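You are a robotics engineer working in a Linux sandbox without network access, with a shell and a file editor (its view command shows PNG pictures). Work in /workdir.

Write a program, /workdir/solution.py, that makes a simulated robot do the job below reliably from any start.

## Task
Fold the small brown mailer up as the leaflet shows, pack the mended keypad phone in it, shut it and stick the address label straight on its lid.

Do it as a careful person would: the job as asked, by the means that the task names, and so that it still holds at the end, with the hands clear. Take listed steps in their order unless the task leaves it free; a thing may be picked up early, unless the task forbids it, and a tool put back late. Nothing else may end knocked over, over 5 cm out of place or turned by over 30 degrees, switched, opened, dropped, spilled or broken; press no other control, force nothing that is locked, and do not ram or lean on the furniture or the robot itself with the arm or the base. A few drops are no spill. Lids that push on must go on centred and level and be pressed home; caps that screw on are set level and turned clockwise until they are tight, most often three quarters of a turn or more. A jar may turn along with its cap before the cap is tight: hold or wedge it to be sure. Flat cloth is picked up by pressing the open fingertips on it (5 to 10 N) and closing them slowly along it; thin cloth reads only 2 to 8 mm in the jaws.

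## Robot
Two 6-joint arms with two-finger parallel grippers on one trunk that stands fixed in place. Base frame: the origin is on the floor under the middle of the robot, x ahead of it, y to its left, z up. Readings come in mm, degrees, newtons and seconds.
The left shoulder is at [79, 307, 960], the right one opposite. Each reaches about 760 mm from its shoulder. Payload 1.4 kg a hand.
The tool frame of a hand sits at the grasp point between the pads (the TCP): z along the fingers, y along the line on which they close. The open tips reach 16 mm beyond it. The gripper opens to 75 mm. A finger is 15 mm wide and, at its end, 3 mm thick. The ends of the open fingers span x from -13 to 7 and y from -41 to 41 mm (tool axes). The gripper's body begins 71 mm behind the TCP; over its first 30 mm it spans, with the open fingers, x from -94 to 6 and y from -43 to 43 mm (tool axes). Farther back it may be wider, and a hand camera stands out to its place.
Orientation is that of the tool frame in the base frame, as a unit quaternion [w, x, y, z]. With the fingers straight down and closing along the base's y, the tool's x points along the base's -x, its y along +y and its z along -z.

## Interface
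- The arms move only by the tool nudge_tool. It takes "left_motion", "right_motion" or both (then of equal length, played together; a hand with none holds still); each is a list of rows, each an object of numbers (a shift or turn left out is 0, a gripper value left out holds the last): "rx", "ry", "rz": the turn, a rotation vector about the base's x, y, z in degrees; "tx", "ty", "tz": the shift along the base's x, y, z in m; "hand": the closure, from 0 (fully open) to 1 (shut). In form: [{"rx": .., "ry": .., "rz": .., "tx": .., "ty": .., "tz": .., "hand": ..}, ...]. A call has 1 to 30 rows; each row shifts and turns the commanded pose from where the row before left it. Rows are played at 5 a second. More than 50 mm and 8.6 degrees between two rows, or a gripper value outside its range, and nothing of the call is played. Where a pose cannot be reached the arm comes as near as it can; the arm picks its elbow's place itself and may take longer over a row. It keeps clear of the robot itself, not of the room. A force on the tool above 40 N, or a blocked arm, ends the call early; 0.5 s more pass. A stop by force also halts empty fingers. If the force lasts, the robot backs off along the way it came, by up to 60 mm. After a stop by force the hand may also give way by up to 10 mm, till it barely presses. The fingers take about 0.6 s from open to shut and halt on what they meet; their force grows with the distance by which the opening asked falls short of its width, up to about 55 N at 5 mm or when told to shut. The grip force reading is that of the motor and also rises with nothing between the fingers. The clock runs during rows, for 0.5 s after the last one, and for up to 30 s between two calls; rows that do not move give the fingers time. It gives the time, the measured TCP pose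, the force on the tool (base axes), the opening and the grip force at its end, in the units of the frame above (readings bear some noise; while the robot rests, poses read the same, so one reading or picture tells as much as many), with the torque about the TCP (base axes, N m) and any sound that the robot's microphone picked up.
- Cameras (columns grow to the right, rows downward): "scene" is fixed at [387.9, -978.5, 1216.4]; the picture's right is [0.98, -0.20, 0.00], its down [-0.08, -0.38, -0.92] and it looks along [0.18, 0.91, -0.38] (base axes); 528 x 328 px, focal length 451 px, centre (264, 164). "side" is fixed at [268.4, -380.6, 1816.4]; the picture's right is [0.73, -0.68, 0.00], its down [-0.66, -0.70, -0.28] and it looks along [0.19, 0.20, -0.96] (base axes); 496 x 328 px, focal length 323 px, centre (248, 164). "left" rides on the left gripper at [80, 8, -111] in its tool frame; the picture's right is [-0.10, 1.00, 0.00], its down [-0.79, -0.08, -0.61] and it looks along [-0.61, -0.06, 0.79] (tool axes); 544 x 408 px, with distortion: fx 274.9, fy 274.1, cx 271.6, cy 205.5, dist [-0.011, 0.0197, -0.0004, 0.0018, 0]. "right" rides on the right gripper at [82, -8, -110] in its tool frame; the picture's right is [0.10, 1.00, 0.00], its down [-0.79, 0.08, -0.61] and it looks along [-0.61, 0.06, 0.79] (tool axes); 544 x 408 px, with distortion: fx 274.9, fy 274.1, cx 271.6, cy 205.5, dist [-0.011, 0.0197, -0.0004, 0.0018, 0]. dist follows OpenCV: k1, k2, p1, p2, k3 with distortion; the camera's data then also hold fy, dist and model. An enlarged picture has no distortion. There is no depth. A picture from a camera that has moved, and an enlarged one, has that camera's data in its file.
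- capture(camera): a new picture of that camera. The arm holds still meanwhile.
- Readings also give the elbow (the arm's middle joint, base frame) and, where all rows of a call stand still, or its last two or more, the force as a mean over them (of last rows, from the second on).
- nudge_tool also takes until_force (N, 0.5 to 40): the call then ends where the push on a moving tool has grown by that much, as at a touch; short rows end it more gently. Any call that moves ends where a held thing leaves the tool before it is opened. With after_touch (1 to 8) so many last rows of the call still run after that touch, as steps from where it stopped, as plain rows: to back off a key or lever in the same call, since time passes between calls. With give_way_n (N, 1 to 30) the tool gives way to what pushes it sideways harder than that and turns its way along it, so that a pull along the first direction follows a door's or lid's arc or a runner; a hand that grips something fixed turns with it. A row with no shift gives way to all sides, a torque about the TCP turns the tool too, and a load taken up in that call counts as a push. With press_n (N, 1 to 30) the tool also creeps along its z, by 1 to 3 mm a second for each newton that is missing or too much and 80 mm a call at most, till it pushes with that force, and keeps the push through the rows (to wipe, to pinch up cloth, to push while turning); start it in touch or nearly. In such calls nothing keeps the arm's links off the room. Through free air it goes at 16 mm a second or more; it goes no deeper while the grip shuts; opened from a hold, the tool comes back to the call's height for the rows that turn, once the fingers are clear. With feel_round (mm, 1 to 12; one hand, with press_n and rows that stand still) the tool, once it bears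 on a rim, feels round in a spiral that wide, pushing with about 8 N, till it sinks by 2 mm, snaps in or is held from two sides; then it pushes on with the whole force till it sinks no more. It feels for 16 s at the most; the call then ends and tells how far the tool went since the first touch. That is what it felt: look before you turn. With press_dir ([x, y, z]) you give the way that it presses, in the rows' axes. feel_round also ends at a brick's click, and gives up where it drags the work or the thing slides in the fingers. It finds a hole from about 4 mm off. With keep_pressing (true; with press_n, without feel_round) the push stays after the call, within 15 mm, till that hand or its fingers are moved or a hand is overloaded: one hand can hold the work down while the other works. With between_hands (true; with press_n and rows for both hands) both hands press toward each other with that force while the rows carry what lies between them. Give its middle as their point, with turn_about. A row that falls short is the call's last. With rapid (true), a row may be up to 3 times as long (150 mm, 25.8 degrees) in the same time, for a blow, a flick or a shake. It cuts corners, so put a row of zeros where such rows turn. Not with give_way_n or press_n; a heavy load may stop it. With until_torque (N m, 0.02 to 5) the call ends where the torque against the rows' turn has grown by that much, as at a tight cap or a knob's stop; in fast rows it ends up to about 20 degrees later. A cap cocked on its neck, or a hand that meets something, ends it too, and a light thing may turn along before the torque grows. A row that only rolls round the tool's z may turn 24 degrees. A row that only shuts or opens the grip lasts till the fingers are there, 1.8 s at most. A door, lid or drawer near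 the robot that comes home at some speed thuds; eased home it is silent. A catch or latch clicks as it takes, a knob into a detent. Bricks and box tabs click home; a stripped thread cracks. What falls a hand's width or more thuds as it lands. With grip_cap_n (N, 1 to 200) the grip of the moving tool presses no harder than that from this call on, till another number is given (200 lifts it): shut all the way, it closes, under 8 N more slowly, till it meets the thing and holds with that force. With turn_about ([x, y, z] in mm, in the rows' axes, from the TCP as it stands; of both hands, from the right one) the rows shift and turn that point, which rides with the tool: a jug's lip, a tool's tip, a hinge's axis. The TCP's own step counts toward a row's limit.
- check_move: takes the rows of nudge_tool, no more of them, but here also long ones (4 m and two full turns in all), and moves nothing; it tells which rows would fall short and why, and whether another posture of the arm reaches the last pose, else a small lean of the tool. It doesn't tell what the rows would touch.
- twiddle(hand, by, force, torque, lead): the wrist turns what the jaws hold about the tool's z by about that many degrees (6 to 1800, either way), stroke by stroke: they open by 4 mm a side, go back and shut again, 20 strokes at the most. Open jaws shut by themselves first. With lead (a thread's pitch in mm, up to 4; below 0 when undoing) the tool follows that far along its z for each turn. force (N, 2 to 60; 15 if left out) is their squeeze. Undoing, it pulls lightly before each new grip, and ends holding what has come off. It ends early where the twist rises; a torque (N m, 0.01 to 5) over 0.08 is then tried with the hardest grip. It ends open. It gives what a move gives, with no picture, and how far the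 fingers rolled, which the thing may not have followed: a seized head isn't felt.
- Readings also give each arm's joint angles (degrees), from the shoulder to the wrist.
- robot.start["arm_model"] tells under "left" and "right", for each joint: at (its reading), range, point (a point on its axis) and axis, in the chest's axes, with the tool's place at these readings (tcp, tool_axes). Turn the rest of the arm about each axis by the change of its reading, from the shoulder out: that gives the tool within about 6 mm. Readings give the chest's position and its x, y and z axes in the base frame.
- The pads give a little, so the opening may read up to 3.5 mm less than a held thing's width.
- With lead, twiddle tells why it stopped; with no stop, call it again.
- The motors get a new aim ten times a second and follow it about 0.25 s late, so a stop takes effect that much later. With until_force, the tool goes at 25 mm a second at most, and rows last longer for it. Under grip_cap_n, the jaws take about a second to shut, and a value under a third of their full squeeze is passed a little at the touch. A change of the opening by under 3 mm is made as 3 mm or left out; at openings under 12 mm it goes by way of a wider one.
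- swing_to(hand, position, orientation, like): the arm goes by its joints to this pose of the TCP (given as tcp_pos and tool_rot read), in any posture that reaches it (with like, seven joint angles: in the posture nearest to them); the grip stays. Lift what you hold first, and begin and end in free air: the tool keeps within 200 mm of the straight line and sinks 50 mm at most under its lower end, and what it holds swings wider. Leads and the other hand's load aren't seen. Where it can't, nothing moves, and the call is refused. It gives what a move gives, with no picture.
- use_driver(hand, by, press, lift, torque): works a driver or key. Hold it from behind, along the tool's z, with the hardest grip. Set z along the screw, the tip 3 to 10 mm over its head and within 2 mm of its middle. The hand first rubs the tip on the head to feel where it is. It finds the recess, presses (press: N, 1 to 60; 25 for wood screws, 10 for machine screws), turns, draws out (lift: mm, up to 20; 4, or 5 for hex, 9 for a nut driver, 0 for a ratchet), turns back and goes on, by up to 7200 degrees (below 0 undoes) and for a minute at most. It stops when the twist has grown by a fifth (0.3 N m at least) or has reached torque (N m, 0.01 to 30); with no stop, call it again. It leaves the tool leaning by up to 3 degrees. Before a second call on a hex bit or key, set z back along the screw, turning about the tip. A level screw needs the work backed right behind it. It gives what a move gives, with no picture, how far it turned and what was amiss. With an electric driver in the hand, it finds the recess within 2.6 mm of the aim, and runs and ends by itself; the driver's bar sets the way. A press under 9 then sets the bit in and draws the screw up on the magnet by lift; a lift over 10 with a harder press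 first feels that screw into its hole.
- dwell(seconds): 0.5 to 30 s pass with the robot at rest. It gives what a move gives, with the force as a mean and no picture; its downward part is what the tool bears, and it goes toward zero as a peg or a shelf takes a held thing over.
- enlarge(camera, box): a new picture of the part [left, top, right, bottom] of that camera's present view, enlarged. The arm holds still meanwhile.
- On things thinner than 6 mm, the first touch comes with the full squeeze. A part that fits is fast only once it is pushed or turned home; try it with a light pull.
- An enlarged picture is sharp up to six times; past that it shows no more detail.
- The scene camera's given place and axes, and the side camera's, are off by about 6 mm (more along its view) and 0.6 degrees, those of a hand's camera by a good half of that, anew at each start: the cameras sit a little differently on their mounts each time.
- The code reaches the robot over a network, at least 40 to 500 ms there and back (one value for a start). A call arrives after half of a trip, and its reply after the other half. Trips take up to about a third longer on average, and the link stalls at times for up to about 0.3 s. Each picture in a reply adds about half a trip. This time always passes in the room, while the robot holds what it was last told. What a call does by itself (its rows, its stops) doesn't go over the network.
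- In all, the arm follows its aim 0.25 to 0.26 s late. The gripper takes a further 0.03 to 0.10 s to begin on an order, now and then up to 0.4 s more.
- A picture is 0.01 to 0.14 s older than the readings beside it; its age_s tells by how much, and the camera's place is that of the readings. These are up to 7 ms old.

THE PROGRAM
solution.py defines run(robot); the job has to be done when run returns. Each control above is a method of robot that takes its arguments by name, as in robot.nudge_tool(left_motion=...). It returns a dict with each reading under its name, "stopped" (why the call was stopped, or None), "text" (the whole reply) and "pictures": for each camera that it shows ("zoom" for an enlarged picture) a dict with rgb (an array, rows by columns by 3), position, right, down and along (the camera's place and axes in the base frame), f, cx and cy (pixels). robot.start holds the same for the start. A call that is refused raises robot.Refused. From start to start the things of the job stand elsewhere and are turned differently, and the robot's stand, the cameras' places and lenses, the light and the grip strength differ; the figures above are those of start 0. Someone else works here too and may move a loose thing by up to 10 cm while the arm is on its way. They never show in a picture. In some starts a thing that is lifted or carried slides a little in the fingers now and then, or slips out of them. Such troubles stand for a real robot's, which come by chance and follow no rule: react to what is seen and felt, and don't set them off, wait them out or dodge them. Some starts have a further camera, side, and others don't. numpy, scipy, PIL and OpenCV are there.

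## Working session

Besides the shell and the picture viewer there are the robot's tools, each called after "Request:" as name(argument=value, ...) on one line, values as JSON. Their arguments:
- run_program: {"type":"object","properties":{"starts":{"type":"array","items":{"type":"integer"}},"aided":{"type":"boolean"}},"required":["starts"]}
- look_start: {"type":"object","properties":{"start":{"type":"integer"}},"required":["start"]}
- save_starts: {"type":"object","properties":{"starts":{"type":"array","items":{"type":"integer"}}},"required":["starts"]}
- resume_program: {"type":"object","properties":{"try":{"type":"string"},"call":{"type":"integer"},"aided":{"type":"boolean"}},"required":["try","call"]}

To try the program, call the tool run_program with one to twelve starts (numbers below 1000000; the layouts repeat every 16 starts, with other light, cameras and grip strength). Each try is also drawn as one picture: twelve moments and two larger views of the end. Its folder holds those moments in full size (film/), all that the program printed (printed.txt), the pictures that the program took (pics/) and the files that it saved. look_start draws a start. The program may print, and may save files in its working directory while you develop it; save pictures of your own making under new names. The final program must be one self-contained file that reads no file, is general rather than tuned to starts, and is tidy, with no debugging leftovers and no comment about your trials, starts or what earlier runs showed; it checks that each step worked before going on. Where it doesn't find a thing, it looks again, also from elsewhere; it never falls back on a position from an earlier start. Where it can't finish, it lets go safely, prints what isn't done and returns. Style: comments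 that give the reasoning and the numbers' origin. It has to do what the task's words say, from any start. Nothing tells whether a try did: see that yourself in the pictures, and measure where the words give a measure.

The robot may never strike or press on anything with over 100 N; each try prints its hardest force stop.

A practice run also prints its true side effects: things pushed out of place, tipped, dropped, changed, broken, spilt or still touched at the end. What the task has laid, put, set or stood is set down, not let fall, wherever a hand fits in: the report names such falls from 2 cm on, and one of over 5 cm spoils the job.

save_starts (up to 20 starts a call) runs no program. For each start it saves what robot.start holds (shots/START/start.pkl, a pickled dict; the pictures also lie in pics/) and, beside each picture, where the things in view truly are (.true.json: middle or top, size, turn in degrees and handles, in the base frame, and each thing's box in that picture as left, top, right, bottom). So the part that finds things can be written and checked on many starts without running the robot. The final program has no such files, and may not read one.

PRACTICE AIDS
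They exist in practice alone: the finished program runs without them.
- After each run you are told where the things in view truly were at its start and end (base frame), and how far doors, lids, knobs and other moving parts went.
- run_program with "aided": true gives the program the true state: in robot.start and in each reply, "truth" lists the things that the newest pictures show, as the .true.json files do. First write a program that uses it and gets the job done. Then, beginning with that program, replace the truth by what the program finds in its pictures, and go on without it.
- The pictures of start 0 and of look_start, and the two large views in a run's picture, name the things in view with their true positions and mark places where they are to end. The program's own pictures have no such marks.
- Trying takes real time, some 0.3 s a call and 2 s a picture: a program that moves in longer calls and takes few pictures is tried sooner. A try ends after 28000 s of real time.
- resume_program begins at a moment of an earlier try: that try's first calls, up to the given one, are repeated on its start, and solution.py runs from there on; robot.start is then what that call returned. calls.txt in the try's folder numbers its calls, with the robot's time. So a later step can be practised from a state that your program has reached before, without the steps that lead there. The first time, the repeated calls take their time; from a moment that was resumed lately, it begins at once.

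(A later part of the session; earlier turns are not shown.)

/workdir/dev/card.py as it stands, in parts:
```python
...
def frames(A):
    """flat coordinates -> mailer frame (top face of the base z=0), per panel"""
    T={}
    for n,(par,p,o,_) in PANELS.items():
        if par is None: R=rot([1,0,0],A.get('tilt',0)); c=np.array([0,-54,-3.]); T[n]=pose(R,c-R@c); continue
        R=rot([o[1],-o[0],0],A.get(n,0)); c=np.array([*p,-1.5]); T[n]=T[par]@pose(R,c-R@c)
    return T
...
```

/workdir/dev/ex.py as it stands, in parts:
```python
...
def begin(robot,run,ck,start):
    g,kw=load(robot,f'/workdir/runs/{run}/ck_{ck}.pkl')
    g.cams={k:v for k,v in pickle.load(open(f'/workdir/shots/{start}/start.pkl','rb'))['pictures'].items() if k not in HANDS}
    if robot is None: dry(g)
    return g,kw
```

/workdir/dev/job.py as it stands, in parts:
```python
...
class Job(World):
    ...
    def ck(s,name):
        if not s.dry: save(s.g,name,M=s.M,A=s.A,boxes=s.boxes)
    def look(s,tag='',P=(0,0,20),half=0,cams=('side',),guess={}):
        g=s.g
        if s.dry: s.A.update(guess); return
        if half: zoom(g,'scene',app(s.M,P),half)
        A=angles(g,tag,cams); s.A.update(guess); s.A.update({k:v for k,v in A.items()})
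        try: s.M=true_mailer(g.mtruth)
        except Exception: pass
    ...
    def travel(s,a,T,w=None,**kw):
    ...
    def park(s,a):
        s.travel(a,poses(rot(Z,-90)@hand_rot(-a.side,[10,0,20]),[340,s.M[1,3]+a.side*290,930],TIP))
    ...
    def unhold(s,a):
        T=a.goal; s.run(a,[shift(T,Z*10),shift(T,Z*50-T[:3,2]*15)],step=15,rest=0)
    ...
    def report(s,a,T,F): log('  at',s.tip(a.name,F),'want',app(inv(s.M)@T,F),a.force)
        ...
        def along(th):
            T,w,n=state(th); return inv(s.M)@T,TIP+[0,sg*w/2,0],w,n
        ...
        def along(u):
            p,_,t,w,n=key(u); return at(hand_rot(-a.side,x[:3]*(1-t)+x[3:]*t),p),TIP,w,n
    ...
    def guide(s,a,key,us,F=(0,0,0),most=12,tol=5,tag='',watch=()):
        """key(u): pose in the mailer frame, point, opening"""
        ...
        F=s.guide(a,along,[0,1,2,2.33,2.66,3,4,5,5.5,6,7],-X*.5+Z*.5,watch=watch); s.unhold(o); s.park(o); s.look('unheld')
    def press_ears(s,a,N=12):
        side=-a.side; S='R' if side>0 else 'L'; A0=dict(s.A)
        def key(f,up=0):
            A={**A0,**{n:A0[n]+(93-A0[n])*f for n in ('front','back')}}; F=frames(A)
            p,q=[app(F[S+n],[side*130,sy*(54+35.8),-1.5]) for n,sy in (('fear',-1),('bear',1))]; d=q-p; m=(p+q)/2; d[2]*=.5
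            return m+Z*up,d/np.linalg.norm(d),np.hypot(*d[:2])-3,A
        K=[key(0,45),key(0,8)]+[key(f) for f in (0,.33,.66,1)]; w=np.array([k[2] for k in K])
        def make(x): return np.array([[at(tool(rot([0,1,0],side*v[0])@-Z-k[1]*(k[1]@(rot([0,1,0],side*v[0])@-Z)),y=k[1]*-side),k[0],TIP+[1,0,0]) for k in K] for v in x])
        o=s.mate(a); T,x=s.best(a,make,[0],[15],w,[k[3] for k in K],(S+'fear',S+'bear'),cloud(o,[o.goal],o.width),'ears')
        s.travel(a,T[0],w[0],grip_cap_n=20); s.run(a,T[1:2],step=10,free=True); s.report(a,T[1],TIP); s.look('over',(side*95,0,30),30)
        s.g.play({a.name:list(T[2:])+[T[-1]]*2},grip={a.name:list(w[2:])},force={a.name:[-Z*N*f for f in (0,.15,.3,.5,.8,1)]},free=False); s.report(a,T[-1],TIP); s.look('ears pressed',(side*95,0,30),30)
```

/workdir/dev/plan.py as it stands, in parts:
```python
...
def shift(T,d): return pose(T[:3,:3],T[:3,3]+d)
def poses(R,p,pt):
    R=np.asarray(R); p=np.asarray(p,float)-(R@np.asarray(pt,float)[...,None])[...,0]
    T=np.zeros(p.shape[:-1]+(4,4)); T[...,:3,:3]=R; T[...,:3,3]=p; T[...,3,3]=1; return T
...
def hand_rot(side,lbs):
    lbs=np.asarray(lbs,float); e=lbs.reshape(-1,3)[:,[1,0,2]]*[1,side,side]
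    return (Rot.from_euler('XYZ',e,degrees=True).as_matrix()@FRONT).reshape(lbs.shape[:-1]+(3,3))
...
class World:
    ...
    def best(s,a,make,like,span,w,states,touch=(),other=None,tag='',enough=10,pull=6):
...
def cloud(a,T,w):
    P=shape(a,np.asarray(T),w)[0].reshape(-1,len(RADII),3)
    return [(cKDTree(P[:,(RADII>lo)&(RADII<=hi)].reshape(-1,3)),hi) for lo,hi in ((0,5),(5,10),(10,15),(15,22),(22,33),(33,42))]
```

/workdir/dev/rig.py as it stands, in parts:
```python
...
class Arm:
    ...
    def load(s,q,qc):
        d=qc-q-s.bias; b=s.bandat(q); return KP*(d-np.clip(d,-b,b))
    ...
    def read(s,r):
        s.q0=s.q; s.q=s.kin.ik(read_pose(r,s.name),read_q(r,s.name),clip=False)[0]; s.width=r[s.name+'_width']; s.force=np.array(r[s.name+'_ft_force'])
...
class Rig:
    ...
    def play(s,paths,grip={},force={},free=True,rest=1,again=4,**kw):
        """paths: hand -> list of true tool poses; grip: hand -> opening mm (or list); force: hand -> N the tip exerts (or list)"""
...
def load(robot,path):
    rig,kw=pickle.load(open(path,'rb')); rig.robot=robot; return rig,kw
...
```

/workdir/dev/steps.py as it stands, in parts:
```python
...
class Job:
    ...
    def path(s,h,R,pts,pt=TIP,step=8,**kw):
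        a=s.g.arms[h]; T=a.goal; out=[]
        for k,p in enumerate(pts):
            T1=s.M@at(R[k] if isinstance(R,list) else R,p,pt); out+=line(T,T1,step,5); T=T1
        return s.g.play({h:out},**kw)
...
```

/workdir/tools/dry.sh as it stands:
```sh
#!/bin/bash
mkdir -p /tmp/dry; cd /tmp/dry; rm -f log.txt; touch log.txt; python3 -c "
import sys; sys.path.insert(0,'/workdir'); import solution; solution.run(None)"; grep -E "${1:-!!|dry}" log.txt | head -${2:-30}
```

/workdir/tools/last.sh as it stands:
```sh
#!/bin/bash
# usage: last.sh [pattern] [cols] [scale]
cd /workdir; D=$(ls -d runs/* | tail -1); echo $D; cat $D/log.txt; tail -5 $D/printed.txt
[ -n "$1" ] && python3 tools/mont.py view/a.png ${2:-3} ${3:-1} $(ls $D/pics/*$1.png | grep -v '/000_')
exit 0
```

```bash
cd /workdir && cat dev/rig.py dev/blank.py
```

```text
from blank import *
TABLE=740.; CARD=3.
RAD=np.pi/180
SAG=np.array([0,.045,-.07,.72,.85,0])*RAD
SLACK=np.array([-.165,-.07,-.04,-.02,-.06,-.03])*RAD
BAND=np.array([.2,1.0,.95,.75,.7,.6])*RAD
KP=np.array([80,80,80,10,10,10.])
TIP=np.array([0,0,16.])
def interp(A,B,n):
    d=diff(B,A); return [pose(rv2R(d[3:]*k/n)@A[:3,:3],A[:3,3]+d[:3]*k/n) for k in range(1,n+1)]
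def line(A,B,step=30,turn=6):
    d=diff(B,A); return interp(A,B,int(max(1,np.ceil(np.linalg.norm(d[:3])/step),np.ceil(np.linalg.norm(d[3:])/RAD/turn))))
def at(R,p,pt=TIP): return pose(R,np.asarray(p,float)-R@np.asarray(pt,float))
class Arm:
    def __init__(s,name,st):
        s.name=name; s.kin=Kin(st['arm_model'][name]); s.side=1 if name=='left' else -1
        s.q=s.kin.ik(read_pose(st,name),read_q(st,name),clip=False)[0]
        s.qc=s.q.copy(); s.Tc=read_pose(st,name)
        s.X=inv(s.Tc)@campose(st['pictures'][name])
        s.x=np.zeros(18); s.x[16]=-0.9; s.setcal(s.x)
        s.bias=np.zeros(6); s.band=BAND.copy(); s.P=np.tile(np.diag([.4,.2])**2*RAD**2,(6,1,1)); s.extra=np.zeros(6)
        s.dir=np.zeros(6); s.goal=s.pose(); s.qg=s.q.copy(); s.width=st[name+'_width']; s.grip=0.
    def setcal(s,x):
        s.x=x; O=pose(None,s.kin.pt[0]); s.base=O@pose(rv2R(x[15:18]*RAD),x[12:15])@inv(O); s.zero=x[:6]*RAD; s.mount=s.X@pose(rv2R(x[9:12]*RAD),x[6:9])
    def gravity(s,q):
        T,pts,axs,_=s.kin.chain(q)
        c=np.array([(pts[1]+pts[2])/2,(pts[2]+pts[3])/2,pts[4],pts[5],app(T,[-45,0,-110])]); m=np.array([1.47,.98,.47,.40,.55])
        d=((c[None]-pts[:,None])*(m*(np.arange(1,6)>=np.arange(6)[:,None]))[...,None]).sum(1)/1000
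        return -9.81*(axs[:,0]*d[:,1]-axs[:,1]*d[:,0])
    def load(s,q,qc):
        d=qc-q-s.bias; b=s.bandat(q); return KP*(d-np.clip(d,-b,b))
    def bend(s,q,qc): return SAG*(s.gravity(q)-s.load(q,qc))+SLACK*np.clip((qc-q)/BAND,-1,1)
    def stiffness(s,pt,n):
        T,J=s.kin.jac(s.q); t=J.T@np.r_[n,np.cross(T[:3,:3]@pt,n)]; return 1000/(t*t*(1/KP+SAG)).sum()
    def felt(s,pt=TIP):
        T,J=s.kin.jac(s.q); A=(J[:3]+np.cross(J[3:].T,T[:3,:3]@pt).T).T/1000; w=1/(KP*BAND)
        return np.linalg.lstsq(A*w[:,None],s.load(s.q,s.qc)*w,rcond=None)[0]
    def pose(s): return s.base@s.kin.fk(s.q+s.zero+s.bend(s.q,s.qc))
    def tip(s): return app(s.pose(),TIP)
    def solve(s,T,seed):
        o=s.zero+SAG*s.gravity(seed); q,e=s.kin.ik(inv(s.base)@T,seed+o); return q-s.zero-SAG*s.gravity(q),e
    def bandat(s,q):
        d=s.band.copy(); d[1]+=0.13*RAD*(abs(s.gravity(q)[1])-7); return d
    def plan(s,path,forces):
        qs=s.q.copy(); sg=s.dir.copy(); q=s.qg; out=[]; s.moved=np.zeros(6); s.worst=0
        for T,F in zip(path,forces):
            q,e=s.solve(T,q); s.worst=max(s.worst,e); dq=q-SLACK*np.sign(q-qs)*0-qs; mv=np.abs(dq)>0.12*RAD
            s.moved=np.where(mv&(np.sign(dq)!=sg),0,s.moved)+np.abs(dq)*mv
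            sg=np.where(mv,np.sign(dq),sg); qs=np.where(mv,q,qs)
            J=s.kin.jac(q)[1]; r=T[:3,:3]@(F[3:] if len(F)>3 else TIP); F=F[:3]
            out.append(q+s.bias+s.extra+sg*(s.bandat(q)*0.9-SLACK)+(J.T@np.r_[F,np.cross(r,F)])/1000*(1/KP+SAG))
        s.dir=sg; s.qg=q; s.goal=path[-1]
        return out
    def read(s,r):
        s.q0=s.q; s.q=s.kin.ik(read_pose(r,s.name),read_q(r,s.name),clip=False)[0]; s.width=r[s.name+'_width']; s.force=np.array(r[s.name+'_ft_force'])
    def resync(s,r):
        s.Tc=read_pose(r,s.name); s.qc=s.q.copy(); s.qg=s.q.copy(); s.goal=s.pose(); s.dir=np.zeros(6)
    def learn(s):
        d=s.bandat(s.q)
        for i in range(6):
            s.P[i]+=np.diag([.12,.03])**2*RAD**2
            if s.moved[i]>0.8*RAD:
                H=np.array([1,s.dir[i]]); k=s.P[i]@H/(H@s.P[i]@H+(.2*RAD)**2); e=s.qc[i]-s.q[i]-s.bias[i]-s.dir[i]*d[i]
                e=np.clip(e,-RAD,RAD); s.bias[i]+=k[0]*e; s.band[i]+=k[1]*e; s.P[i]-=np.outer(k,H@s.P[i])
class Rig:
    def __init__(s,robot):
        s.robot=robot; st=robot.start; s.arms={h:Arm(h,st) for h in HANDS}; s.calls=0; s.last=st; s.cams={k:v for k,v in st["pictures"].items() if k not in HANDS}; s.left=s.arms['left']; s.right=s.arms['right']
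    def __getstate__(s): return {k:v for k,v in s.__dict__.items() if k not in('robot',)}
    def call(s,name,**kw):
        r=getattr(s.robot,name)(**kw); s.calls+=1
        if 'left_tcp_pos' in r:
            s.last=r
            for a in s.arms.values(): a.read(r)
        return r
    def capture(s,cam):
        r=s.call('capture',camera=cam); s.truth=r.get('truth'); return r['pictures'][cam]
    def play(s,paths,grip={},force={},free=True,rest=1,again=4,**kw):
        """paths: hand -> list of true tool poses; grip: hand -> opening mm (or list); force: hand -> N the tip exerts (or list)"""
        n=max(len(p) for p in paths.values()); cmd={}; gr={}; full={}; Fs={}; idx=[]
        for h,p in paths.items():
            a=s.arms[h]; p=list(p)+[p[-1]]*(n-len(p)); F=np.array(force.get(h,[0,0,0]),float); F=np.tile(F,(n,1)) if F.ndim==1 else np.vstack([F]+[F[-1:]]*(n-len(F)))
            full[h]=p; Fs[h]=F; qs=a.plan(p,F); cmd[h]=[a.Tc]+[a.kin.fk(q) for q in qs]; a.qc=qs[-1]
            if a.worst>2: log('  !! %s short by %.0f'%(h,a.worst)); assert a.worst<15
            g=grip.get(h); g=[a.grip]*n if g is None else [1-g/75]*n if np.isscalar(g) else [1-v/75 for v in list(g)+[g[-1]]*(n-len(g))]
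            gr[h]=np.clip(g,0,1); a.grip=gr[h][-1]; a.Tc=cmd[h][-1]
        rows={h:[] for h in paths}
        for k in range(n):
            ds={h:diff(cmd[h][k+1],cmd[h][k]) for h in paths}
            m=int(max(max(np.ceil(np.linalg.norm(d[:3])/49),np.ceil(np.linalg.norm(d[3:])/RAD/8.5),1) for d in ds.values()))
            idx+=[k]*m
            for h,d in ds.items():
                rows[h]+=[dict(zip(('tx','ty','tz','rx','ry','rz','hand'),map(float,np.r_[d[:3]/m/1000,d[3:]/RAD/m,gr[h][k]])))]*m
        for h in paths: rows[h]+=[{'hand':float(gr[h][-1])}]*rest
        N=len(rows[h])
        for k in range(0,N,30):
            r=s.call('nudge_tool',**{h+'_motion':rows[h][k:k+30] for h in paths},**kw)
            note=[l for l in r.get('text','').split('\n') if l and not l.startswith(('t:','left_','right_','chest')) and 'joints allow' not in l]
            if note and not (len(note)==1 and len(note[0])<40): log('  note#%d'%s.calls,' | '.join(note)[:600])
            if r['stopped']:
                for h in HANDS:
                    if h in paths or h+' hand' in r['stopped']: s.arms[h].resync(r)
                if 'left the tool' in r['stopped'] and again:
                    i=(idx+[n-1]*30)[k+int(r['stopped'].split('row ')[1].split()[0])-1]
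                    return s.play({h:full[h][i:] for h in paths},{h:list(75*(1-gr[h][i:])) for h in paths},{h:Fs[h][i:] for h in paths},False,rest,again-1,**kw)
                break
        if free and not r['stopped']:
            for h in paths: s.arms[h].learn()
        return r
    def move(s,goals,step=30,turn=6,**kw):
        return s.play({h:line(s.arms[h].goal,T,step,turn) for h,T in goals.items()},**kw)
    def err(s,h,pt=TIP):
        a=s.arms[h]; return app(a.pose(),pt)-app(a.goal,pt)
    def settle(s,hands,tol=1.2,n=4,mask=(1,1,1),force={},**kw):
        for _ in range(n):
            todo=[h for h in hands if np.linalg.norm(s.err(h)*mask)>tol]
            if not todo: return True
            for h in todo:
                a=s.arms[h]; e=a.qg-SLACK*a.dir-a.q
                a.extra+=np.where(e*a.dir>0,e,0)
            s.play({h:[s.arms[h].goal] for h in todo},free=False,force=force,**kw)
        return False
    def views(s,h,M,n=7,seed=0):
        a=s.arms[h]; rng=np.random.default_rng(seed); c=app(M,[0,30,0]); out=[]; cand=[]
        while len(cand)<60:
            az=rng.uniform(-30,110)*-a.side; R=rot([0,0,1],az)@rot([0,1,0],-rng.uniform(-15,45))@rot([1,0,0],rng.uniform(-30,30))@DOWN
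            al=R@np.array([-0.45,0,0.89]); p=c+[*rng.uniform(-40,40,2),0]-al*rng.uniform(200,290)/-al[2]-R@np.array([80,0,-111.])
            if p[2]<860 or p[0]<200 or p[0]>520 or p[1]*a.side>330: continue
            T=pose(R,p); q,e=a.solve(T,a.q)
            if e>1 or np.min(np.minimum(q-a.kin.lim[:,0],a.kin.lim[:,1]-q))<0.15: continue
            cand.append((T,q))
        Q=np.array([q for _,q in cand]); Q=(Q-Q.mean(0))/Q.std(0); pick=[int(np.argmax((Q**2).sum(1)))]
        while len(pick)<n: pick.append(int(np.argmax(np.min([((Q-Q[k])**2).sum(1) for k in pick],0))))
        pick.sort(key=lambda k:cand[k][1][5])
        return [cand[k][0] for k in pick]
    def calibrate(s,M):
        obs=[]
        for h,a in s.arms.items():
            for T in s.views(h,M):
                s.move({h:T},step=40,turn=7,grip={h:0},rest=2); c=s.capture(h)
                Tc,med,n=fit_cam(c,inv(M)@a.pose()@a.mount)
                if med<0.3 and n>100: obs.append((a,a.q+a.bend(a.q,a.qc),Tc,fit_cam.info))
                else: log('  bad view',h,med,n)
            s.home([h])
        M=s.solve_cal(M,obs); return M
    def solve_cal(s,M0,obs):
        sig=np.r_[2,2,1,np.tile(np.r_[[2]*6,3,3,3,.3,.3,.3,10,10,5,1,1,1],2)]; x0=np.zeros(39); x0[3+16]=x0[21+16]=-0.9; x=x0.copy()
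        for it in range(4):
            M=M0@pose(rot([0,0,1],x[2]),[x[0],x[1],0]); A=[];b=[];R=[]
            for k,a in enumerate(s.arms.values()): a.setcal(x[3+18*k:21+18*k].copy())
            for a,q,Tc,info in obs:
                T,J=a.kin.jac(q+a.zero); T=a.base@T; C=T@a.mount
                def local(J,p0): return np.vstack([C[:3,:3].T@(J[:3]+np.cross(J[3:].T,C[:3,3]-p0).T),C[:3,:3].T@J[3:]*200])
                Jq=local(J,T[:3,3])*RAD; B=np.zeros((6,39)); k=3+18*HANDS.index(a.name); unit=np.diag([1,1,1,RAD,RAD,RAD])
                B[:,k:k+18]=np.hstack([Jq,np.diag([1,1,1]+[200*RAD]*3),local(unit,a.kin.pt[0])])
                JM=np.zeros((6,3));JM[:3,:2]=M[:3,:2];JM[5,2]=RAD; B[:,:3]=-local(JM,M[:3,3])
                D=inv(C)@M@Tc; e=np.r_[D[:3,3],R2rv(D[:3,:3])*200]
                Lw=np.linalg.inv(np.linalg.cholesky(np.linalg.inv(info)*.36+Jq@Jq.T*.05**2+np.eye(6)*.01))
                A.append(Lw@B);b.append(Lw@e);R.append(pd(diff(M@Tc@inv(a.mount),T)))
            x=x+np.linalg.lstsq(np.vstack(A+[np.diag(1/sig)]),np.concatenate(b+[(x0-x)/sig]),rcond=None)[0]
        for a in s.arms.values(): a.goal=a.pose(); a.qg=a.q.copy(); log('cal',a.name,a.x)
        log('cal rms',np.round(np.sqrt((np.array(R)**2).mean(0)),2).tolist(),len(obs))
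        return M
    def home(s,hands=HANDS):
        s.move({h:pose(s.arms[h].goal[:3,:3],np.r_[s.arms[h].goal[:2,3],max(s.arms[h].goal[2,3],920)]) for h in hands},step=40,rest=0)
        s.move({h:pose(DOWN,[280,s.arms[h].side*400,980]) for h in hands},step=45,turn=7)
LOG=[]
def log(*a):
    with open('log.txt','a') as f: print(*a,file=f)
def save(rig,name,**kw):
    pickle.dump((rig,kw),open(f'ck_{name}.pkl','wb')); log('== checkpoint',name,'call',rig.calls,'t',rig.last['t'])
def load(robot,path):
    rig,kw=pickle.load(open(path,'rb')); rig.robot=robot; return rig,kw
def true_mailer(truth):
    m=[t for t in truth if t['name']=='small brown mailer'][0]
    return pose(rot([0,0,1],m['yaw']),m['centre'][:2]+[TABLE+CARD])
def fit_fixed(c,M):
    """fixed camera's pose in the world from the flat blank"""
    return M@fit_cam(c,inv(M)@campose(c))[0]
SHORT={'right ':'R','left ':'L','front ':'f','back ':'b','inner wall':'in','outer wall':'out','wall top':'top','lid wing':'wing','tuck flap':'tuck','fwall':'front','bwall':'back'}
def angles(g,tag='',cams=('side',)):
    A={};m=None
    for c in cams:
        g.capture(c)
        for t in g.truth or []:
            if 'now' in t:
                n=t['name'][19:]
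                for k,v in SHORT.items(): n=n.replace(k,v)
                A[n]=int(t['now'])
            if t['name']=='small brown mailer': m=t; g.mtruth=[t]
    log('   [%s #%d]'%(tag,g.calls),m and (m['centre'],m['yaw'],m['tilt']),' '.join('%s=%d'%kv for kv in sorted(A.items()) if abs(kv[1])>0),'| seen',len(A))
    return A
def zoom(g,cam,P,half):
    c=g.cams[cam]; uv=project(c,campose(c),np.array(P,float))[0]; H,W=c['rgb'].shape[:2]; w=half*W/H
    u=np.clip(uv[0],w,W-w); v=np.clip(uv[1],half,H-half)
    r=g.call('enlarge',camera=cam,box=[int(u-w),int(v-half),int(u+w),int(v+half)]); g.truth=r.get('truth'); return r['pictures']['zoom']
from base import *
from scipy.optimize import least_squares
# right half of the outline, from the front notch to the tuck flap's middle
HALF=[(0,-91.1),(5.6,-92.6),(9.6,-96.6),(11.1,-102),(90.8,-102),(90.8,-100),(114,-98.4),(140,-84.4),(140,-60.5),(137,-57.3),
      (137,-55.1),(142,-55.1),(142,-51.6),(194.3,-48.5),(194.3,-38),(196.4,-36.5),(196.4,-20.5),(194.3,-19),(194.3,19),(196.4,20.5),(196.4,36.5),(194.3,38),(194.3,48.5),(142,51.6),(142,55.1),(137,55.1),
      (137,57.3),(140,60.5),(140,84.4),(114,98.4),(90.8,100),(90.8,101.5),(83,101.5),(83,105.5),(89,106.8),(100,113.9),(109.6,126.3),(116.4,139.3),(121,149.3),(121,186.5),(82.4,200.2),(82.4,206.3),(77.5,206.3),(77.5,228.5),(75.2,235.8),(70.8,242),(64.6,246.2),(57.5,248.4),(0,248.4)]
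OUT=np.array(HALF+[(-x,y) for x,y in HALF[-2:0:-1]])
def samples(poly,step=4,closed=True):
    P=[];N=[]
    for a,b in zip(poly,np.roll(poly,-1,0)):
        L=np.linalg.norm(b-a)
        if L<5: continue
        t=(b-a)/L; n=max(1,int(L/step))
        for k in range(n): P.append(a+(b-a)*(k+.5)/n);N.append([t[1],-t[0]])
    return np.array(P),np.array(N)
def brown(rgb):
    f=rgb.astype(np.float32)+4
    return np.log(f[...,0]/f[...,2])
def bil(img,uv):
    return cv2.remap(img,uv[...,0].astype(np.float32),uv[...,1].astype(np.float32),cv2.INTER_LINEAR,borderMode=cv2.BORDER_REPLICATE)
def fit_cam(c,Tc,off=0.5,ret=False,outline=None):
    """Tc: camera pose in the blank frame (top face z=0)"""
    P,N=samples(OUT if outline is None else outline); P3=np.c_[P,0*P[:,0]]; Q3=np.c_[P+N,0*P[:,0]]; T3=np.c_[P+N[:,::-1]*[-1,1],0*P[:,0]]
    rgb=c['rgb'].astype(np.float32); H,W=rgb.shape[:2]
    B=cv2.GaussianBlur(brown(c['rgb']),(0,0),0.7); lum=cv2.GaussianBlur(rgb.mean(2),(0,0),1)
    dark=cv2.morphologyEx((rgb.max(2)<60).astype(np.uint8),cv2.MORPH_OPEN,np.ones((5,5))); dark=cv2.dilate(dark,np.ones((9,9))).astype(np.float32)
    D=cv2.GaussianBlur(rgb[...,0]-rgb[...,2],(0,0),0.6)
    for rng_ in (40,25,12,6,4,3,3):
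        uv,z=project(c,Tc,P3); t=project(c,Tc,T3)[0]-uv; t/=np.linalg.norm(t,axis=1)[:,None]; n=t[:,::-1]*[1,-1]
        n*=np.sign(((project(c,Tc,Q3)[0]-uv)*n).sum(1))[:,None]
        ok=(z>20)&(uv[:,0]>4)&(uv[:,0]<W-4)&(uv[:,1]>4)&(uv[:,1]<H-4)
        s=np.arange(-rng_-1,rng_+1.01,0.25); pts=uv[:,None]+s[None,:,None]*n[:,None]-off
        pr=bil(D,pts); g=(pr[:,:-8]-pr[:,8:]); g=g*(bil(dark,pts)[:,4:-4]<0.5); sm=s[4:-4]
        k=g.argmax(1); gm=g.max(1); w=np.clip(g-0.6*gm[:,None],0,None)*(np.abs(sm[None]-sm[k][:,None])<2.5); d=(w*sm).sum(1)/(w.sum(1)+1e-9)
        ok&=(gm>12)&(bil(dark,(uv+d[:,None]*n)[None])[0]<0.1)
        tgt=uv+d[:,None]*n
        def res(x): return ((project(c,Tc@pose(rv2R(x[3:]/200),x[:3]),P3[ok])[0]-tgt[ok])*n[ok]).sum(1)
        r=least_squares(res,np.zeros(6),loss='cauchy',f_scale=max(0.4,rng_/8))
        Tc=Tc@pose(rv2R(r.x[3:]/200),r.x[:3])
    e=res(r.x*0)
    fit_cam.info=r.jac.T@r.jac
    if ret: return Tc,P[ok],N[ok],e,np.abs(((project(c,Tc,Q3)[0]-uv)*n).sum(1))[ok]
    return Tc,np.median(np.abs(e)),ok.sum()
```

```bash
cd /workdir && ls view | head -50; ls runs | tail -5; cat runs/043_start10/log.txt | cut -c1-260; ls runs/043_start10/pics | tail -12
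```

```text
a.png
all_scene.png
all_side.png
b.png
blank_rect.npy
pnp.pkl
039_start10
040_start10
041_start10
042_start10
043_start10
  plan side left [-11  24   9] {'trunk': 9, 'phone': 10, 'table': 13}
  plan hold right [42  2 36  0] {'front': 6, 'other': 8, 'tuck': 12}
  hold [39.9  2.5  3. ] want [42.5  2.1  0. ] [-5.6 -1.5 21.3] [  1.9   0.9 -17. ]
  plan nudge left [ 63   0   4  56 -24  54] {'Lwing': -5, 'phone': -3, 'Lbear': 9}
  !! travel left {'phone': -3, 'reach': 17, 'tuck': 18}
  follow  77>80(1.5N e-2 p1 f1.5) 96>87(2.1N e5 p2 f3.3) 96>89(3.3N e4 p1 f3.8) 96>90(4.0N e4 p1 f4.5) 96>91(4.0N e3 p1 f4.3) 96>90(4.0N e3 p1 f4.3) 96>90(4.0N e3 p1 f4.2)
   [nudge #327] ([400.0, 39.0, 741.0], -66.0, 0) Lbear=81 Lfear=80 Lwing=-1 Rbear=60 Rfear=90 back=92 front=80 | seen 12
   [rest #329] ([400.0, 39.0, 741.0], -66.0, 0) Lbear=81 Lin=19 Lwing=-1 Rbear=60 Rfear=90 back=83 front=80 | seen 12
  !! travel left {'trunk': -2, 'phone': 2, 'tuck': 18}
  at [-192.3   -5.4    7.2] want [-188.7   -4.     6.2] [ 0.1  7.9 -1.4]
  guide 1.0:F0,0 e2,-0 w0 | 2.0:F1,0 e2,-0 w0 | 2.3:F2,-0 e1,1 w-0 | 2.7:F2,-0 e-1,-1 w-0 | 3.0:F2,-0 e-1,-1 w0 | 4.0:F2,-0 e-2,-3 w0 | 5.0:F2,-1 e-0,-3 w0 | 5.5:F2,-1 e-1,-7 w-1 | 6.0:F3,-2 e-4,-6 w1
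   [u 6 #343] ([402.0, 39.0, 741.0], -67.0, 0) Lbear=106 Lfear=107 Lin=48 Lout=93 Ltop=30 Lwing=-1 Rbear=60 Rfear=90 back=78 front=79 | seen 12
  note#344 stopped in row 2 (left hand): the held thing left the tool; the commanded pose is now the measured one
  guide 7.0:F3,-3 e-4,-7 w-0
   [unheld #347] ([404.0, 36.0, 741.0], -66.0, 0) Lbear=95 Lfear=97 Lin=50 Lout=91 Ltop=29 Lwing=-1 Rbear=60 Rfear=90 back=77 front=79 lid=-1 tuck=-1 | seen 12
  guide 7.5:F3,-3 e-8,-12 w1 | 7.5:F3,-4 e-9,-9 w1 | 7.5:F2,-5 e-7,-7 w1 | 8.0:F1,-5 e-6,-5 w0 | 8.0:F0,-5 e-5,-6 w0 | 8.0:F-1,-5 e-5,-6 w0
   [u 8 #355] ([408.0, 29.0, 741.0], -66.0, 0) Lbear=87 Lfear=88 Lin=65 Lout=84 Ltop=57 Lwing=-1 Rbear=60 Rfear=90 back=77 front=79 lid=-1 tuck=-1 | seen 12
  guide 
== checkpoint Lhalf call 355 t 543.4
   press12 [-73.3  -3.5  36.2] want [-75.1  -4.   38.8] w 31.7/30.8 [-2.8  1.3 14.1] 5.7
   [press12 #358] ([408.0, 29.0, 741.0], -66.0, 0) Lbear=88 Lfear=88 Lin=76 Lout=87 Ltop=61 Lwing=-3 Rbear=60 Rfear=90 back=77 front=79 lid=-1 tuck=-1 | seen 12
   press22 [-76.3  -5.3  35.5] want [-75.1  -4.   38.8] w 32.0/30.8 [ 3.5 -3.2 14.3] 7.2
   [press22 #361] ([407.0, 29.0, 743.0], -67.0, 1) Lbear=88 Lfear=88 Lin=76 Lout=87 Ltop=63 Lwing=-3 Rbear=60 Rfear=90 back=77 front=79 lid=-1 tuck=-1 | seen 12
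  note#362 stopped in row 6 (left hand): the held thing left the tool; the commanded pose is now the measured one
   roll9 [-87.4  -0.5  24. ] want [-77.3  -4.   31.4] w 20.8/20.3 [-1.4  1.6  1.2] 2.5
   [roll9 #364] ([402.0, 38.0, 743.0], -68.0, 1) Lbear=89 Lfear=89 Lin=105 Lout=88 Ltop=55 Lwing=-2 Rbear=60 Rfear=90 back=78 front=79 lid=-3 tuck=-1 | seen 12
  note#365 stopped in row 7 (left hand): the held thing left the tool; the commanded pose is now the measured one
   roll9.5 [-103.2   -4.9    3.9] want [-80.4  -4.   27.5] w 13.9/15.1 [0.  0.1 1.6] 4.1
   [roll9.5 #367] ([395.0, 59.0, 742.0], -68.0, 1) Lbear=89 Lfear=89 Lin=120 Lout=90 Ltop=52 Lwing=-1 Rbear=60 Rfear=90 back=80 front=80 lid=-7 tuck=-1 | seen 12
  note#368 stopped in row 6 (left hand): the held thing left the tool; the commanded pose is now the measured one
   roll10 [-105.2   -8.5    2.9] want [-84.5  -4.   24.5] w 11.0/10.0 [-0.2  0.3  1.8] 6.9
   [roll10 #370] ([387.0, 76.0, 743.0], -68.0, 2) Lbear=90 Lfear=90 Lin=120 Lout=90 Ltop=57 Lwing=-1 Rbear=60 Rfear=90 back=80 front=80 lid=-8 tuck=-1 | seen 12
   squeeze [-97.6  -7.8   2.6] want [-84.5  -4.   24.5] w 9.1/10.0 [ 4.3 -3.2  1.8] 17.7
   [squeeze #373] ([383.0, 86.0, 743.0], -68.0, 2) Lbear=90 Lfear=89 Lin=120 Lout=90 Ltop=58 Lwing=-1 Rbear=60 Rfear=90 back=80 front=81 lid=-7 tuck=-1 | seen 12
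== checkpoint Lfolded call 373 t 558.7
   [free #377] ([366.0, 83.0, 793.0], -72.0, 44) Lbear=89 Lfear=89 Lin=107 Lout=88 Ltop=48 Lwing=-1 Rbear=60 Rfear=89 back=80 front=80 lid=-1 tuck=-1 | seen 12
   [end #383] ([287.0, 314.0, 896.0], -126.0, 52) Lbear=89 Lfear=89 Lin=107 Lout=88 Ltop=47 Lwing=-1 Rbear=60 Rfear=89 back=80 front=80 lid=-1 tuck=-1 | seen 12
== checkpoint side1 call 383 t 567.8
436_zoom.json
436_zoom.png
437_side.json
437_side.png
440_zoom.json
440_zoom.png
441_side.json
441_side.png
442_left.json
442_left.png
443_right.json
443_right.png
```

```bash
cd /workdir && python3 -c "
import json
t=json.load(open('shots/10/pics/000_scene.true.json'))
print(json.dumps(t)[:6000])
"; ls shots/10 shots/10/pics
```

```text
{"time_s": 0.0, "things": [{"name": "small brown mailer", "centre": [401.0, 29.0, 741.0], "size": [186.0, 108.0, 3.0], "yaw": -82.0, "tilt": 0, "foot_top_z": [740.0, 743.0], "box": [170, 213, 261, 256]}, {"name": "mended keypad phone", "centre": [525.0, 246.0, 748.0], "size": [112.0, 48.0, 17.0], "yaw": -43.0, "tilt": 0, "foot_top_z": [740.0, 757.0], "box": [194, 184, 238, 197]}, {"name": "small brown mailer inside", "top": [405.0, 29.0, 743.0], "size": [142.0, 81.0], "yaw": -82.0}, {"name": "address label", "centre": [524.0, -251.0, 815.0], "size": [60.0, 90.0, 0.0], "yaw": -97.0, "tilt": 0, "foot_top_z": [814.0, 816.0], "box": [319, 225, 348, 247]}, {"name": "small brown mailer left inner wall", "centre": [376.0, 199.0, 741.0], "handles": [[374.0, 214.0, 741.0]], "moves": "turns", "axis": [0.99, 0.14, 0.0], "pivot": [380.0, 175.0, 741.0], "now": 0.0, "shut_open": [90.0, 0.0], "box": [150, 203, 195, 219]}, {"name": "small brown mailer left wall top", "centre": [380.0, 172.0, 741.0], "moves": "turns", "axis": [0.99, 0.14, 0.0], "pivot": [381.0, 168.0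, 741.0], "now": 0.0, "shut_open": [90.0, 0.0], "box": [159, 207, 196, 219]}, {"name": "label feeder", "centre": [562.0, -256.0, 777.0], "size": [120.0, 118.0, 75.0], "yaw": -97.0, "tilt": 0, "foot_top_z": [740.0, 815.0], "box": [323, 219, 412, 287]}, {"name": "small brown mailer left front ear", "centre": [309.0, 130.0, 741.0], "handles": [[310.0, 149.0, 741.0]], "moves": "turns", "axis": [0.99, 0.14, 0.0], "pivot": [310.0, 106.0, 741.0], "now": -0.0, "shut_open": [90.0, 0.0], "box": [148, 221, 169, 232]}, {"name": "small brown mailer left outer wall", "centre": [384.0, 145.0, 741.0], "moves": "turns", "axis": [0.99, 0.14, 0.0], "pivot": [387.0, 121.0, 741.0], "now": 0.0, "shut_open": [90.0, 0.0], "box": [159, 208, 209, 227]}, {"name": "small brown mailer right inner wall", "centre": [425.0, -141.0, 741.0], "handles": [[427.0, -157.0, 741.0]], "moves": "turns", "axis": [-0.99, -0.14, 0.0], "pivot": [421.0, -118.0, 741.0], "now": 0.0, "shut_open": [90.0, 0.0], "box": [240, 248, 294, 275]}, {"name": "small brown mailer right front ear", "centre": [341.0, -94.0, 741.0], "handles": [[347.0, -112.0, 741.0]], "moves": "turns", "axis": [-0.99, -0.14, 0.0], "pivot": [335.0, -72.0, 741.0], "now": -0.0, "shut_open": [90.0, 0.0], "box": [201, 255, 233, 271]}, {"name": "small brown mailer right wall top", "centre": [421.0, -115.0, 741.0], "moves": "turns", "axis": [-0.99, -0.14, 0.0], "pivot": [421.0, -111.0, 741.0], "now": 0.0, "shut_open": [90.0, 0.0], "box": [238, 247, 278, 266]}, {"name": "small brown mailer left back ear", "centre": [461.0, 151.0, 741.0], "handles": [[454.0, 169.0, 741.0]], "moves": "turns", "axis": [0.99, 0.14, 0.0], "pivot": [466.0, 129.0, 741.0], "now": 0.0, "shut_open": [90.0, 0.0], "box": [200, 205, 224, 214]}]}
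shots/10:
pics
start.pkl

shots/10/pics:
000_left.json
000_left.png
000_left.true.json
000_right.json
000_right.png
000_right.true.json
000_scene.json
000_scene.png
000_scene.true.json
000_side.json
000_side.png
000_side.true.json
```

View /workdir/runs/043_start10/pics/436_zoom.png

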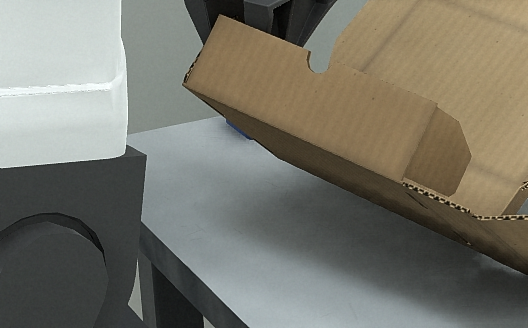

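```bash
cd /workdir && ls runs/043_start10/pics | grep zoom.png | tail -12; ls runs | head -8; ls pics start0/pics
```

```text
401_zoom.png
414_zoom.png
417_zoom.png
420_zoom.png
423_zoom.png
426_zoom.png
429_zoom.png
432_zoom.png
436_zoom.png
440_zoom.png
002_start5
003_start5
004_start0
005_start10
005_start13
005_start14
006_start10
007_start10
pics:

start0/pics:
000_left.json
000_left.png
000_right.json
000_right.png
000_scene.json
000_scene.png
000_side.json
000_side.png
```

```bash
cd /workdir && python3 tools/mont.py view/a.png 2 1.4 runs/043_start10/pics/414_zoom.png runs/043_start10/pics/420_zoom.png runs/043_start10/pics/429_zoom.png runs/043_start10/pics/432_zoom.png; cat tools/mont.py
```

```text
import sys
from PIL import Image
def mont(files,out,cols=2,scale=1.0):
    ims=[Image.open(f).convert('RGB') for f in files]
    ims=[i.resize((int(i.width*scale),int(i.height*scale)),Image.LANCZOS) for i in ims]
    w=max(i.width for i in ims);h=max(i.height for i in ims)
    rows=(len(ims)+cols-1)//cols
    W=Image.new('RGB',(w*cols,h*rows))
    for k,i in enumerate(ims): W.paste(i,((k%cols)*w,(k//cols)*h))
    W.save(out)
if __name__=='__main__':
    mont(sys.argv[4:],sys.argv[1],int(sys.argv[2]),float(sys.argv[3]))
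```

View /workdir/view/a.png

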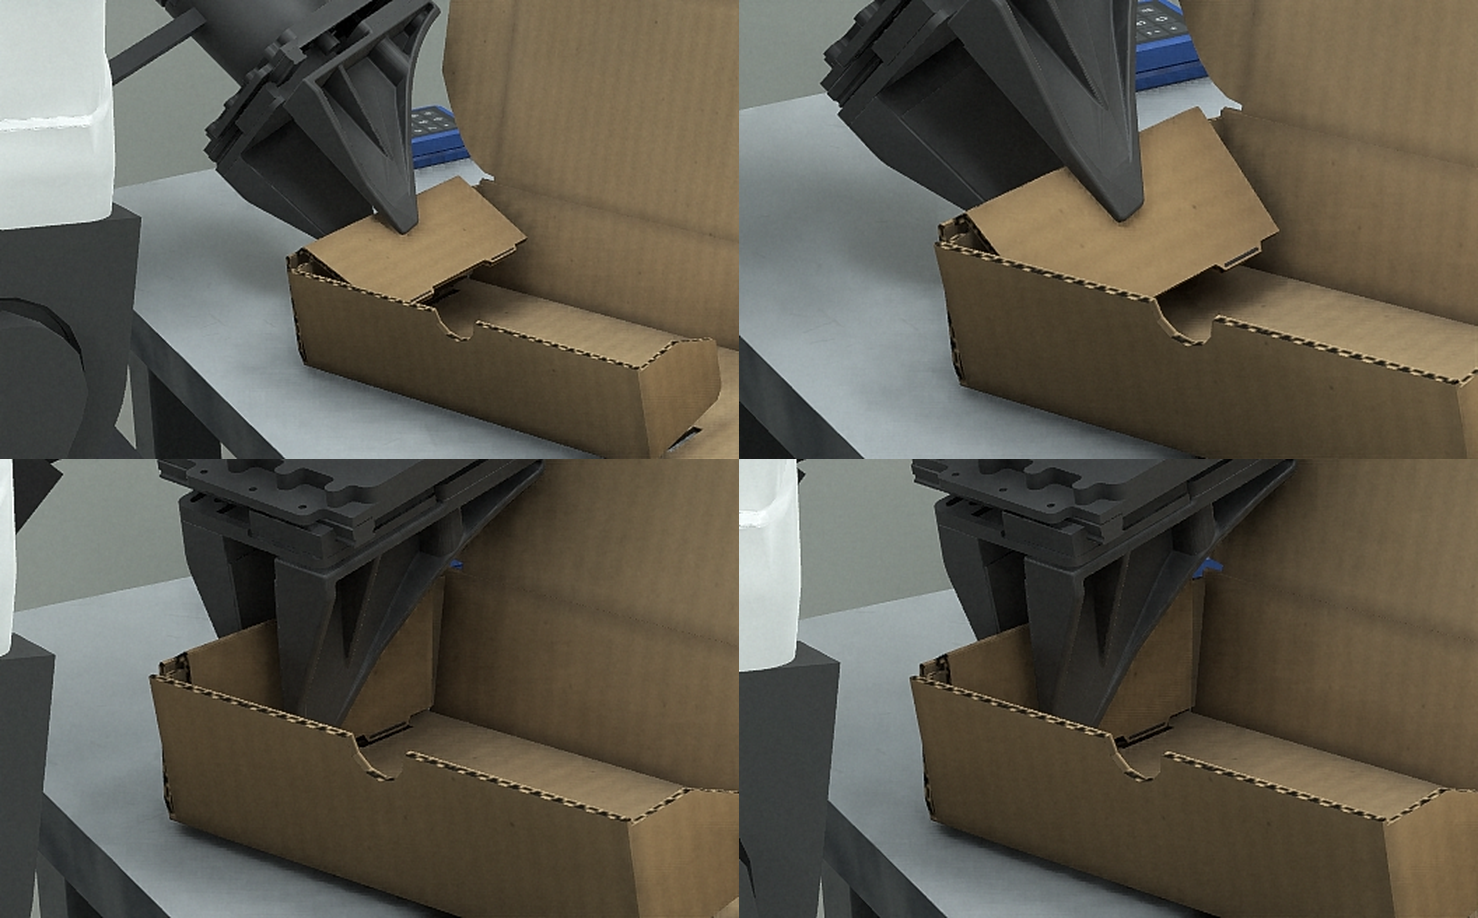

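```bash
cd /workdir && python3 - <<'E'
import re
s=open('dev/job.py').read()
i=s.index('    def press_ears')
s=s[:i]+'''    def plan_ears(s,a,other):
        side=-a.side; S='R' if side>0 else 'L'; A0=dict(s.A); pt=np.array([-26.,0,-8.4])
        def key(f,up=0):
            A={**A0,**{n:A0[n]+(92-A0[n])*f for n in ('front','back')}}; F=frames(A)
            p,q=[app(F[S+n],[side*127,sy*(54+37.4),-1.5]) for n,sy in (('fear',-1),('bear',1))]
            return (p+q)/2+Z*up,q[1]-p[1]-4,A
        K=[key(0,45),key(0,10)]+[key(f) for f in (0,.33,.66,1)]; w=np.array([k[1] for k in K]); P=np.array([k[0] for k in K])
        make=lambda x:poses(hand_rot(side,x)[:,None],np.broadcast_to(P,(len(x),)+P.shape),pt)
        T,x=s.best(a,make,[42,0,-90],[10,5,15],w,[k[2] for k in K],(S+'fear',S+'bear'),other,'ears')
        return inv(s.M)@T,w,pt
    def press_ears(s,a,plan,N=14):
        T,w,pt=plan; T=s.M@T; side=-a.side
        s.travel(a,T[0],w[0],grip_cap_n=20); s.run(a,T[1:2],step=10,free=True); s.report(a,T[1],pt); s.look('over',(side*95,0,30),30)
        s.g.play({a.name:list(T[2:])+[T[-1]]*2},grip={a.name:list(w[2:])},force={a.name:[[0,0,-N*f,*pt] for f in (0,.15,.3,.5,.8,1)]},free=False); s.report(a,T[-1],pt); s.look('ears pressed',(side*95,0,30),30)
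'''
open('dev/job.py','w').write(s)
E
cat > solution.py <<'E'
import sys; sys.path.insert(0,'/workdir/dev')
from job import *
def run(robot):
    g,kw=begin(robot,'043_start10','Lhalf',10); j=Job(g,**kw); a=g.left; A=dict(j.A); j.A.update(Lin=20,Lout=0,Ltop=0); along=j.side(-1,plan=True); j.A=A
    j.press_ears(g.right,j.plan_ears(g.right,cloud(a,[j.M@along(u)[0] for u in (8,9,10)],30))); j.ck('pressed')
    F=j.guide(a,along,[8,8.33,8.66,9,9.33,9.66,10],[-1,0,-3],most=8,watch=(8.33,9,10))
    g.play({a.name:[a.goal]*4},grip={a.name:6},force={a.name:-Z*4},free=False); log(a.width); j.look('squeezed',(-90,0,30),30); j.ck('squeezed')
    g.play({a.name:[a.goal]*4},grip={a.name:70},free=False); j.look('opened',(-90,0,30),30)
    j.run(a,[shift(a.goal,Z*70)],step=12); j.unhold(g.right); j.park(g.left); j.park(g.right); j.look('end',(0,0,40),80,cams=('side','left','right')); j.ck('side1')
E
tools/dry.sh 'plan|!!|room|aim|want|dry'
```

```text
  plan side left [-7 21 16] {'trunk': 9, 'phone': 11, 'Ltop': 13}
  plan ears right [ 46   4 -82] {'Rwing': 3, 'feeder': 3, 'Rin': 5}
  at [100.6   3.6  52.7] want [99.2  3.2 52.2] [0. 0. 0.]
  at [97.9  3.  40.2] want [99.2  2.5 34.7] [0. 0. 0.]
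```

Request:
resume_program(try="043_start10", call=355, aided=true)

```text
start 10: the program ran to its end; ended at 584 s after 37 calls; force stops 0; side effects: none; picture: runs/044_start10/film.png
truly, at the start (base frame, mm): small brown mailer middle [401.0, 29.0, 741.0], turned -82.0 degrees; mended keypad phone middle [525.0, 246.0, 748.0], turned -43.0 degrees; small brown mailer inside top [405.0, 29.0, 743.0], turned -82.0 degrees; address label middle [524.0, -251.0, 815.0], turned -97.0 degrees; small brown mailer left inner wall middle [376.0, 199.0, 741.0], turned to 0.0 degrees (shut 90.0, open 0.0); small brown mailer left wall top middle [380.0, 172.0, 741.0], turned to 0.0 degrees (shut 90.0, open 0.0); label feeder middle [562.0, -256.0, 777.0], turned -97.0 degrees; small brown mailer left front ear middle [309.0, 130.0, 741.0], turned to -0.0 degrees (shut 90.0, open 0.0); small brown mailer left outer wall middle [384.0, 145.0, 741.0], turned to 0.0 degrees (shut 90.0, open 0.0); small brown mailer right inner wall middle [425.0, -141.0, 741.0], turned to 0.0 degrees (shut 90.0, open 0.0); small brown mailer right front ear middle [341.0, -94.0, 741.0], turned to -0.0 degrees (shut 90.0, open 0.0); small brown mailer right wall top middle [421.0, -115.0, 741.0], turned to 0.0 degrees (shut 90.0, open 0.0); small brown mailer left back ear middle [461.0, 151.0, 741.0], turned to 0.0 degrees (shut 90.0, open 0.0)
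truly, at the end (base frame, mm): small brown mailer middle [420.0, 33.0, 742.0], turned -55.0 degrees; mended keypad phone middle [448.0, 310.0, 748.0], turned 0.0 degrees; small brown mailer inside top [424.0, 35.0, 743.0], turned -55.0 degrees; address label middle [524.0, -251.0, 815.0], turned -97.0 degrees; small brown mailer left lid wing middle [429.0, 160.0, 840.0], turned to -1.4 degrees (shut 90.0, open 0.0); small brown mailer left wall top middle [350.0, 134.0, 783.0], turned to 32.1 degrees (shut 90.0, open 0.0); small brown mailer left inner wall middle [362.0, 117.0, 796.0], turned to 70.0 degrees (shut 90.0, open 0.0); small brown mailer left back ear middle [397.0, 131.0, 769.0], turned to 81.6 degrees (shut 90.0, open 0.0); small brown mailer left outer wall middle [359.0, 122.0, 761.0], turned to 52.1 degrees (shut 90.0, open 0.0); small brown mailer tuck flap middle [501.0, 89.0, 909.0], turned to -1.0 degrees (shut 90.0, open 0.0); small brown mailer left front ear middle [338.0, 90.0, 768.0], turned to 80.5 degrees (shut 90.0, open 0.0); small brown mailer right front ear middle [443.0, -61.0, 768.0], turned to 90.1 degrees (shut 90.0, open 0.0); label feeder middle [562.0, -256.0, 777.0], turned -97.0 degrees; small brown mailer right lid wing middle [537.0, -6.0, 842.0], turned to 20.2 degrees (shut 90.0, open 0.0); small brown mailer lid middle [485.0, 78.0, 839.0], turned to -1.6 degrees (shut 90.0, open 0.0); small brown mailer right inner wall middle [517.0, -106.0, 751.0], turned to 23.7 degrees (shut 90.0, open 0.0)
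truly, parts that move: small brown mailer left inner wall turns from 90 (shut) to 0 (open) degrees: 0 at the start, 0 to 121.6 on the way, 70 at the end; small brown mailer left wall top turns from 90 (shut) to 0 (open) degrees: 0 at the start, -0.9 to 58.1 on the way, 32.1 at the end; small brown mailer left front ear turns from 90 (shut) to 0 (open) degrees: -0 at the start, -0 to 107 on the way, 80.5 at the end; small brown mailer left outer wall turns from 90 (shut) to 0 (open) degrees: 0 at the start, 0 to 93.2 on the way, 52.1 at the end; small brown mailer right inner wall turns from 90 (shut) to 0 (open) degrees: 0 at the start, 0 to 23.8 on the way, 23.7 at the end; small brown mailer right front ear turns from 90 (shut) to 0 (open) degrees: -0 at the start, -0 to 90.4 on the way, 90.1 at the end; small brown mailer right wall top turns from 90 (shut) to 0 (open) degrees: 0 at the start, 0 to 0.5 on the way, 0.5 at the end; small brown mailer left back ear turns from 90 (shut) to 0 (open) degrees: 0 at the start, 0 to 106.7 on the way, 81.6 at the end
```

```bash
cd /workdir && tools/last.sh zoom 4 0.7 | grep -v plan | sed 's/ | seen.*//' | cut -c1-330
```

```text
runs/044_start10
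  at [ 85.2  79.3 128.6] want [99.2  3.2 52.2] [5.  1.1 5.3]
   [over #359] ([410.0, 36.0, 741.0], -62.0, 0) Lbear=88 Lfear=88 Lin=69 Lout=86 Ltop=58 Lwing=-1 Rbear=60 Rwing=21 back=75 front=79 lid=-11 tuck=-1
  at [112.9  24.3  47.1] want [104.4  -9.5  34.7] [ 0.6 -1.7  6.2]
   [ears pressed #362] ([410.0, 36.0, 741.0], -62.0, 0) Lbear=88 Lfear=88 Lin=70 Lout=86 Ltop=57 Lwing=-1 Rbear=60 Rfear=90 Rwing=20 back=75
== checkpoint pressed call 362 t 554.3
  note#363 stopped in row 3 (left hand): the held thing left the tool; the commanded pose is now the measured one
  guide 8.3:F-1,-3 e-0,-2 w-1
   [u 8 #366] ([411.0, 36.0, 741.0], -61.0, 0) Lbear=90 Lfear=89 Lin=85 Lout=88 Ltop=53 Lwing=-1 Rbear=59 Rfear=90 Rwing=20 back=75
  note#367 stopped in row 2 (left hand): the held thing left the tool; the commanded pose is now the measured one
  guide 8.7:F-0,-4 e-4,-3 w0 | 9.0:F-1,-4 e-3,-4 w-0
   [u 9 #371] ([413.0, 33.0, 741.0], -60.0, 0) Lbear=89 Lfear=89 Lin=99 Lout=88 Ltop=49 Lwing=-1 Rbear=58 Rfear=90 Rwing=20 back=76
  guide 9.3:F-1,-5 e-6,-5 w1 | 9.7:F-1,-5 e-6,-6 w2 | 10.0:F-1,-6 e-7,-6 w4 | 10.0:F-1,-7 e-5,-4 w2 | 10.0:F-1,-8 e-3,-2 w1
   [u 10 #378] ([416.0, 30.0, 741.0], -60.0, 0) Lbear=89 Lfear=89 Lin=120 Lout=90 Ltop=53 Lwing=-1 Rbear=58 Rfear=90 Rwing=14 back=80
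  guide 
8.8
   [squeezed #381] ([416.0, 30.0, 742.0], -60.0, 0) Lbear=90 Lfear=90 Lin=121 Lout=90 Ltop=56 Lwing=-1 Rbear=58 Rfear=90 Rwing=13 back=80
== checkpoint squeezed call 381 t 570.0
   [opened #384] ([413.0, 34.0, 741.0], -59.0, 0) Lbear=81 Lfear=80 Lin=70 Lout=52 Ltop=32 Rbear=58 Rfear=90 Rin=23 Rwing=19 back=79
   [end #392] ([420.0, 33.0, 742.0], -55.0, 0) Lbear=81 Lfear=80 Lin=70 Lout=52 Ltop=32 Lwing=-1 Rfear=90 Rin=23 Rwing=20 lid=-1 tuck=-1
== checkpoint side1 call 392 t 583.8
```

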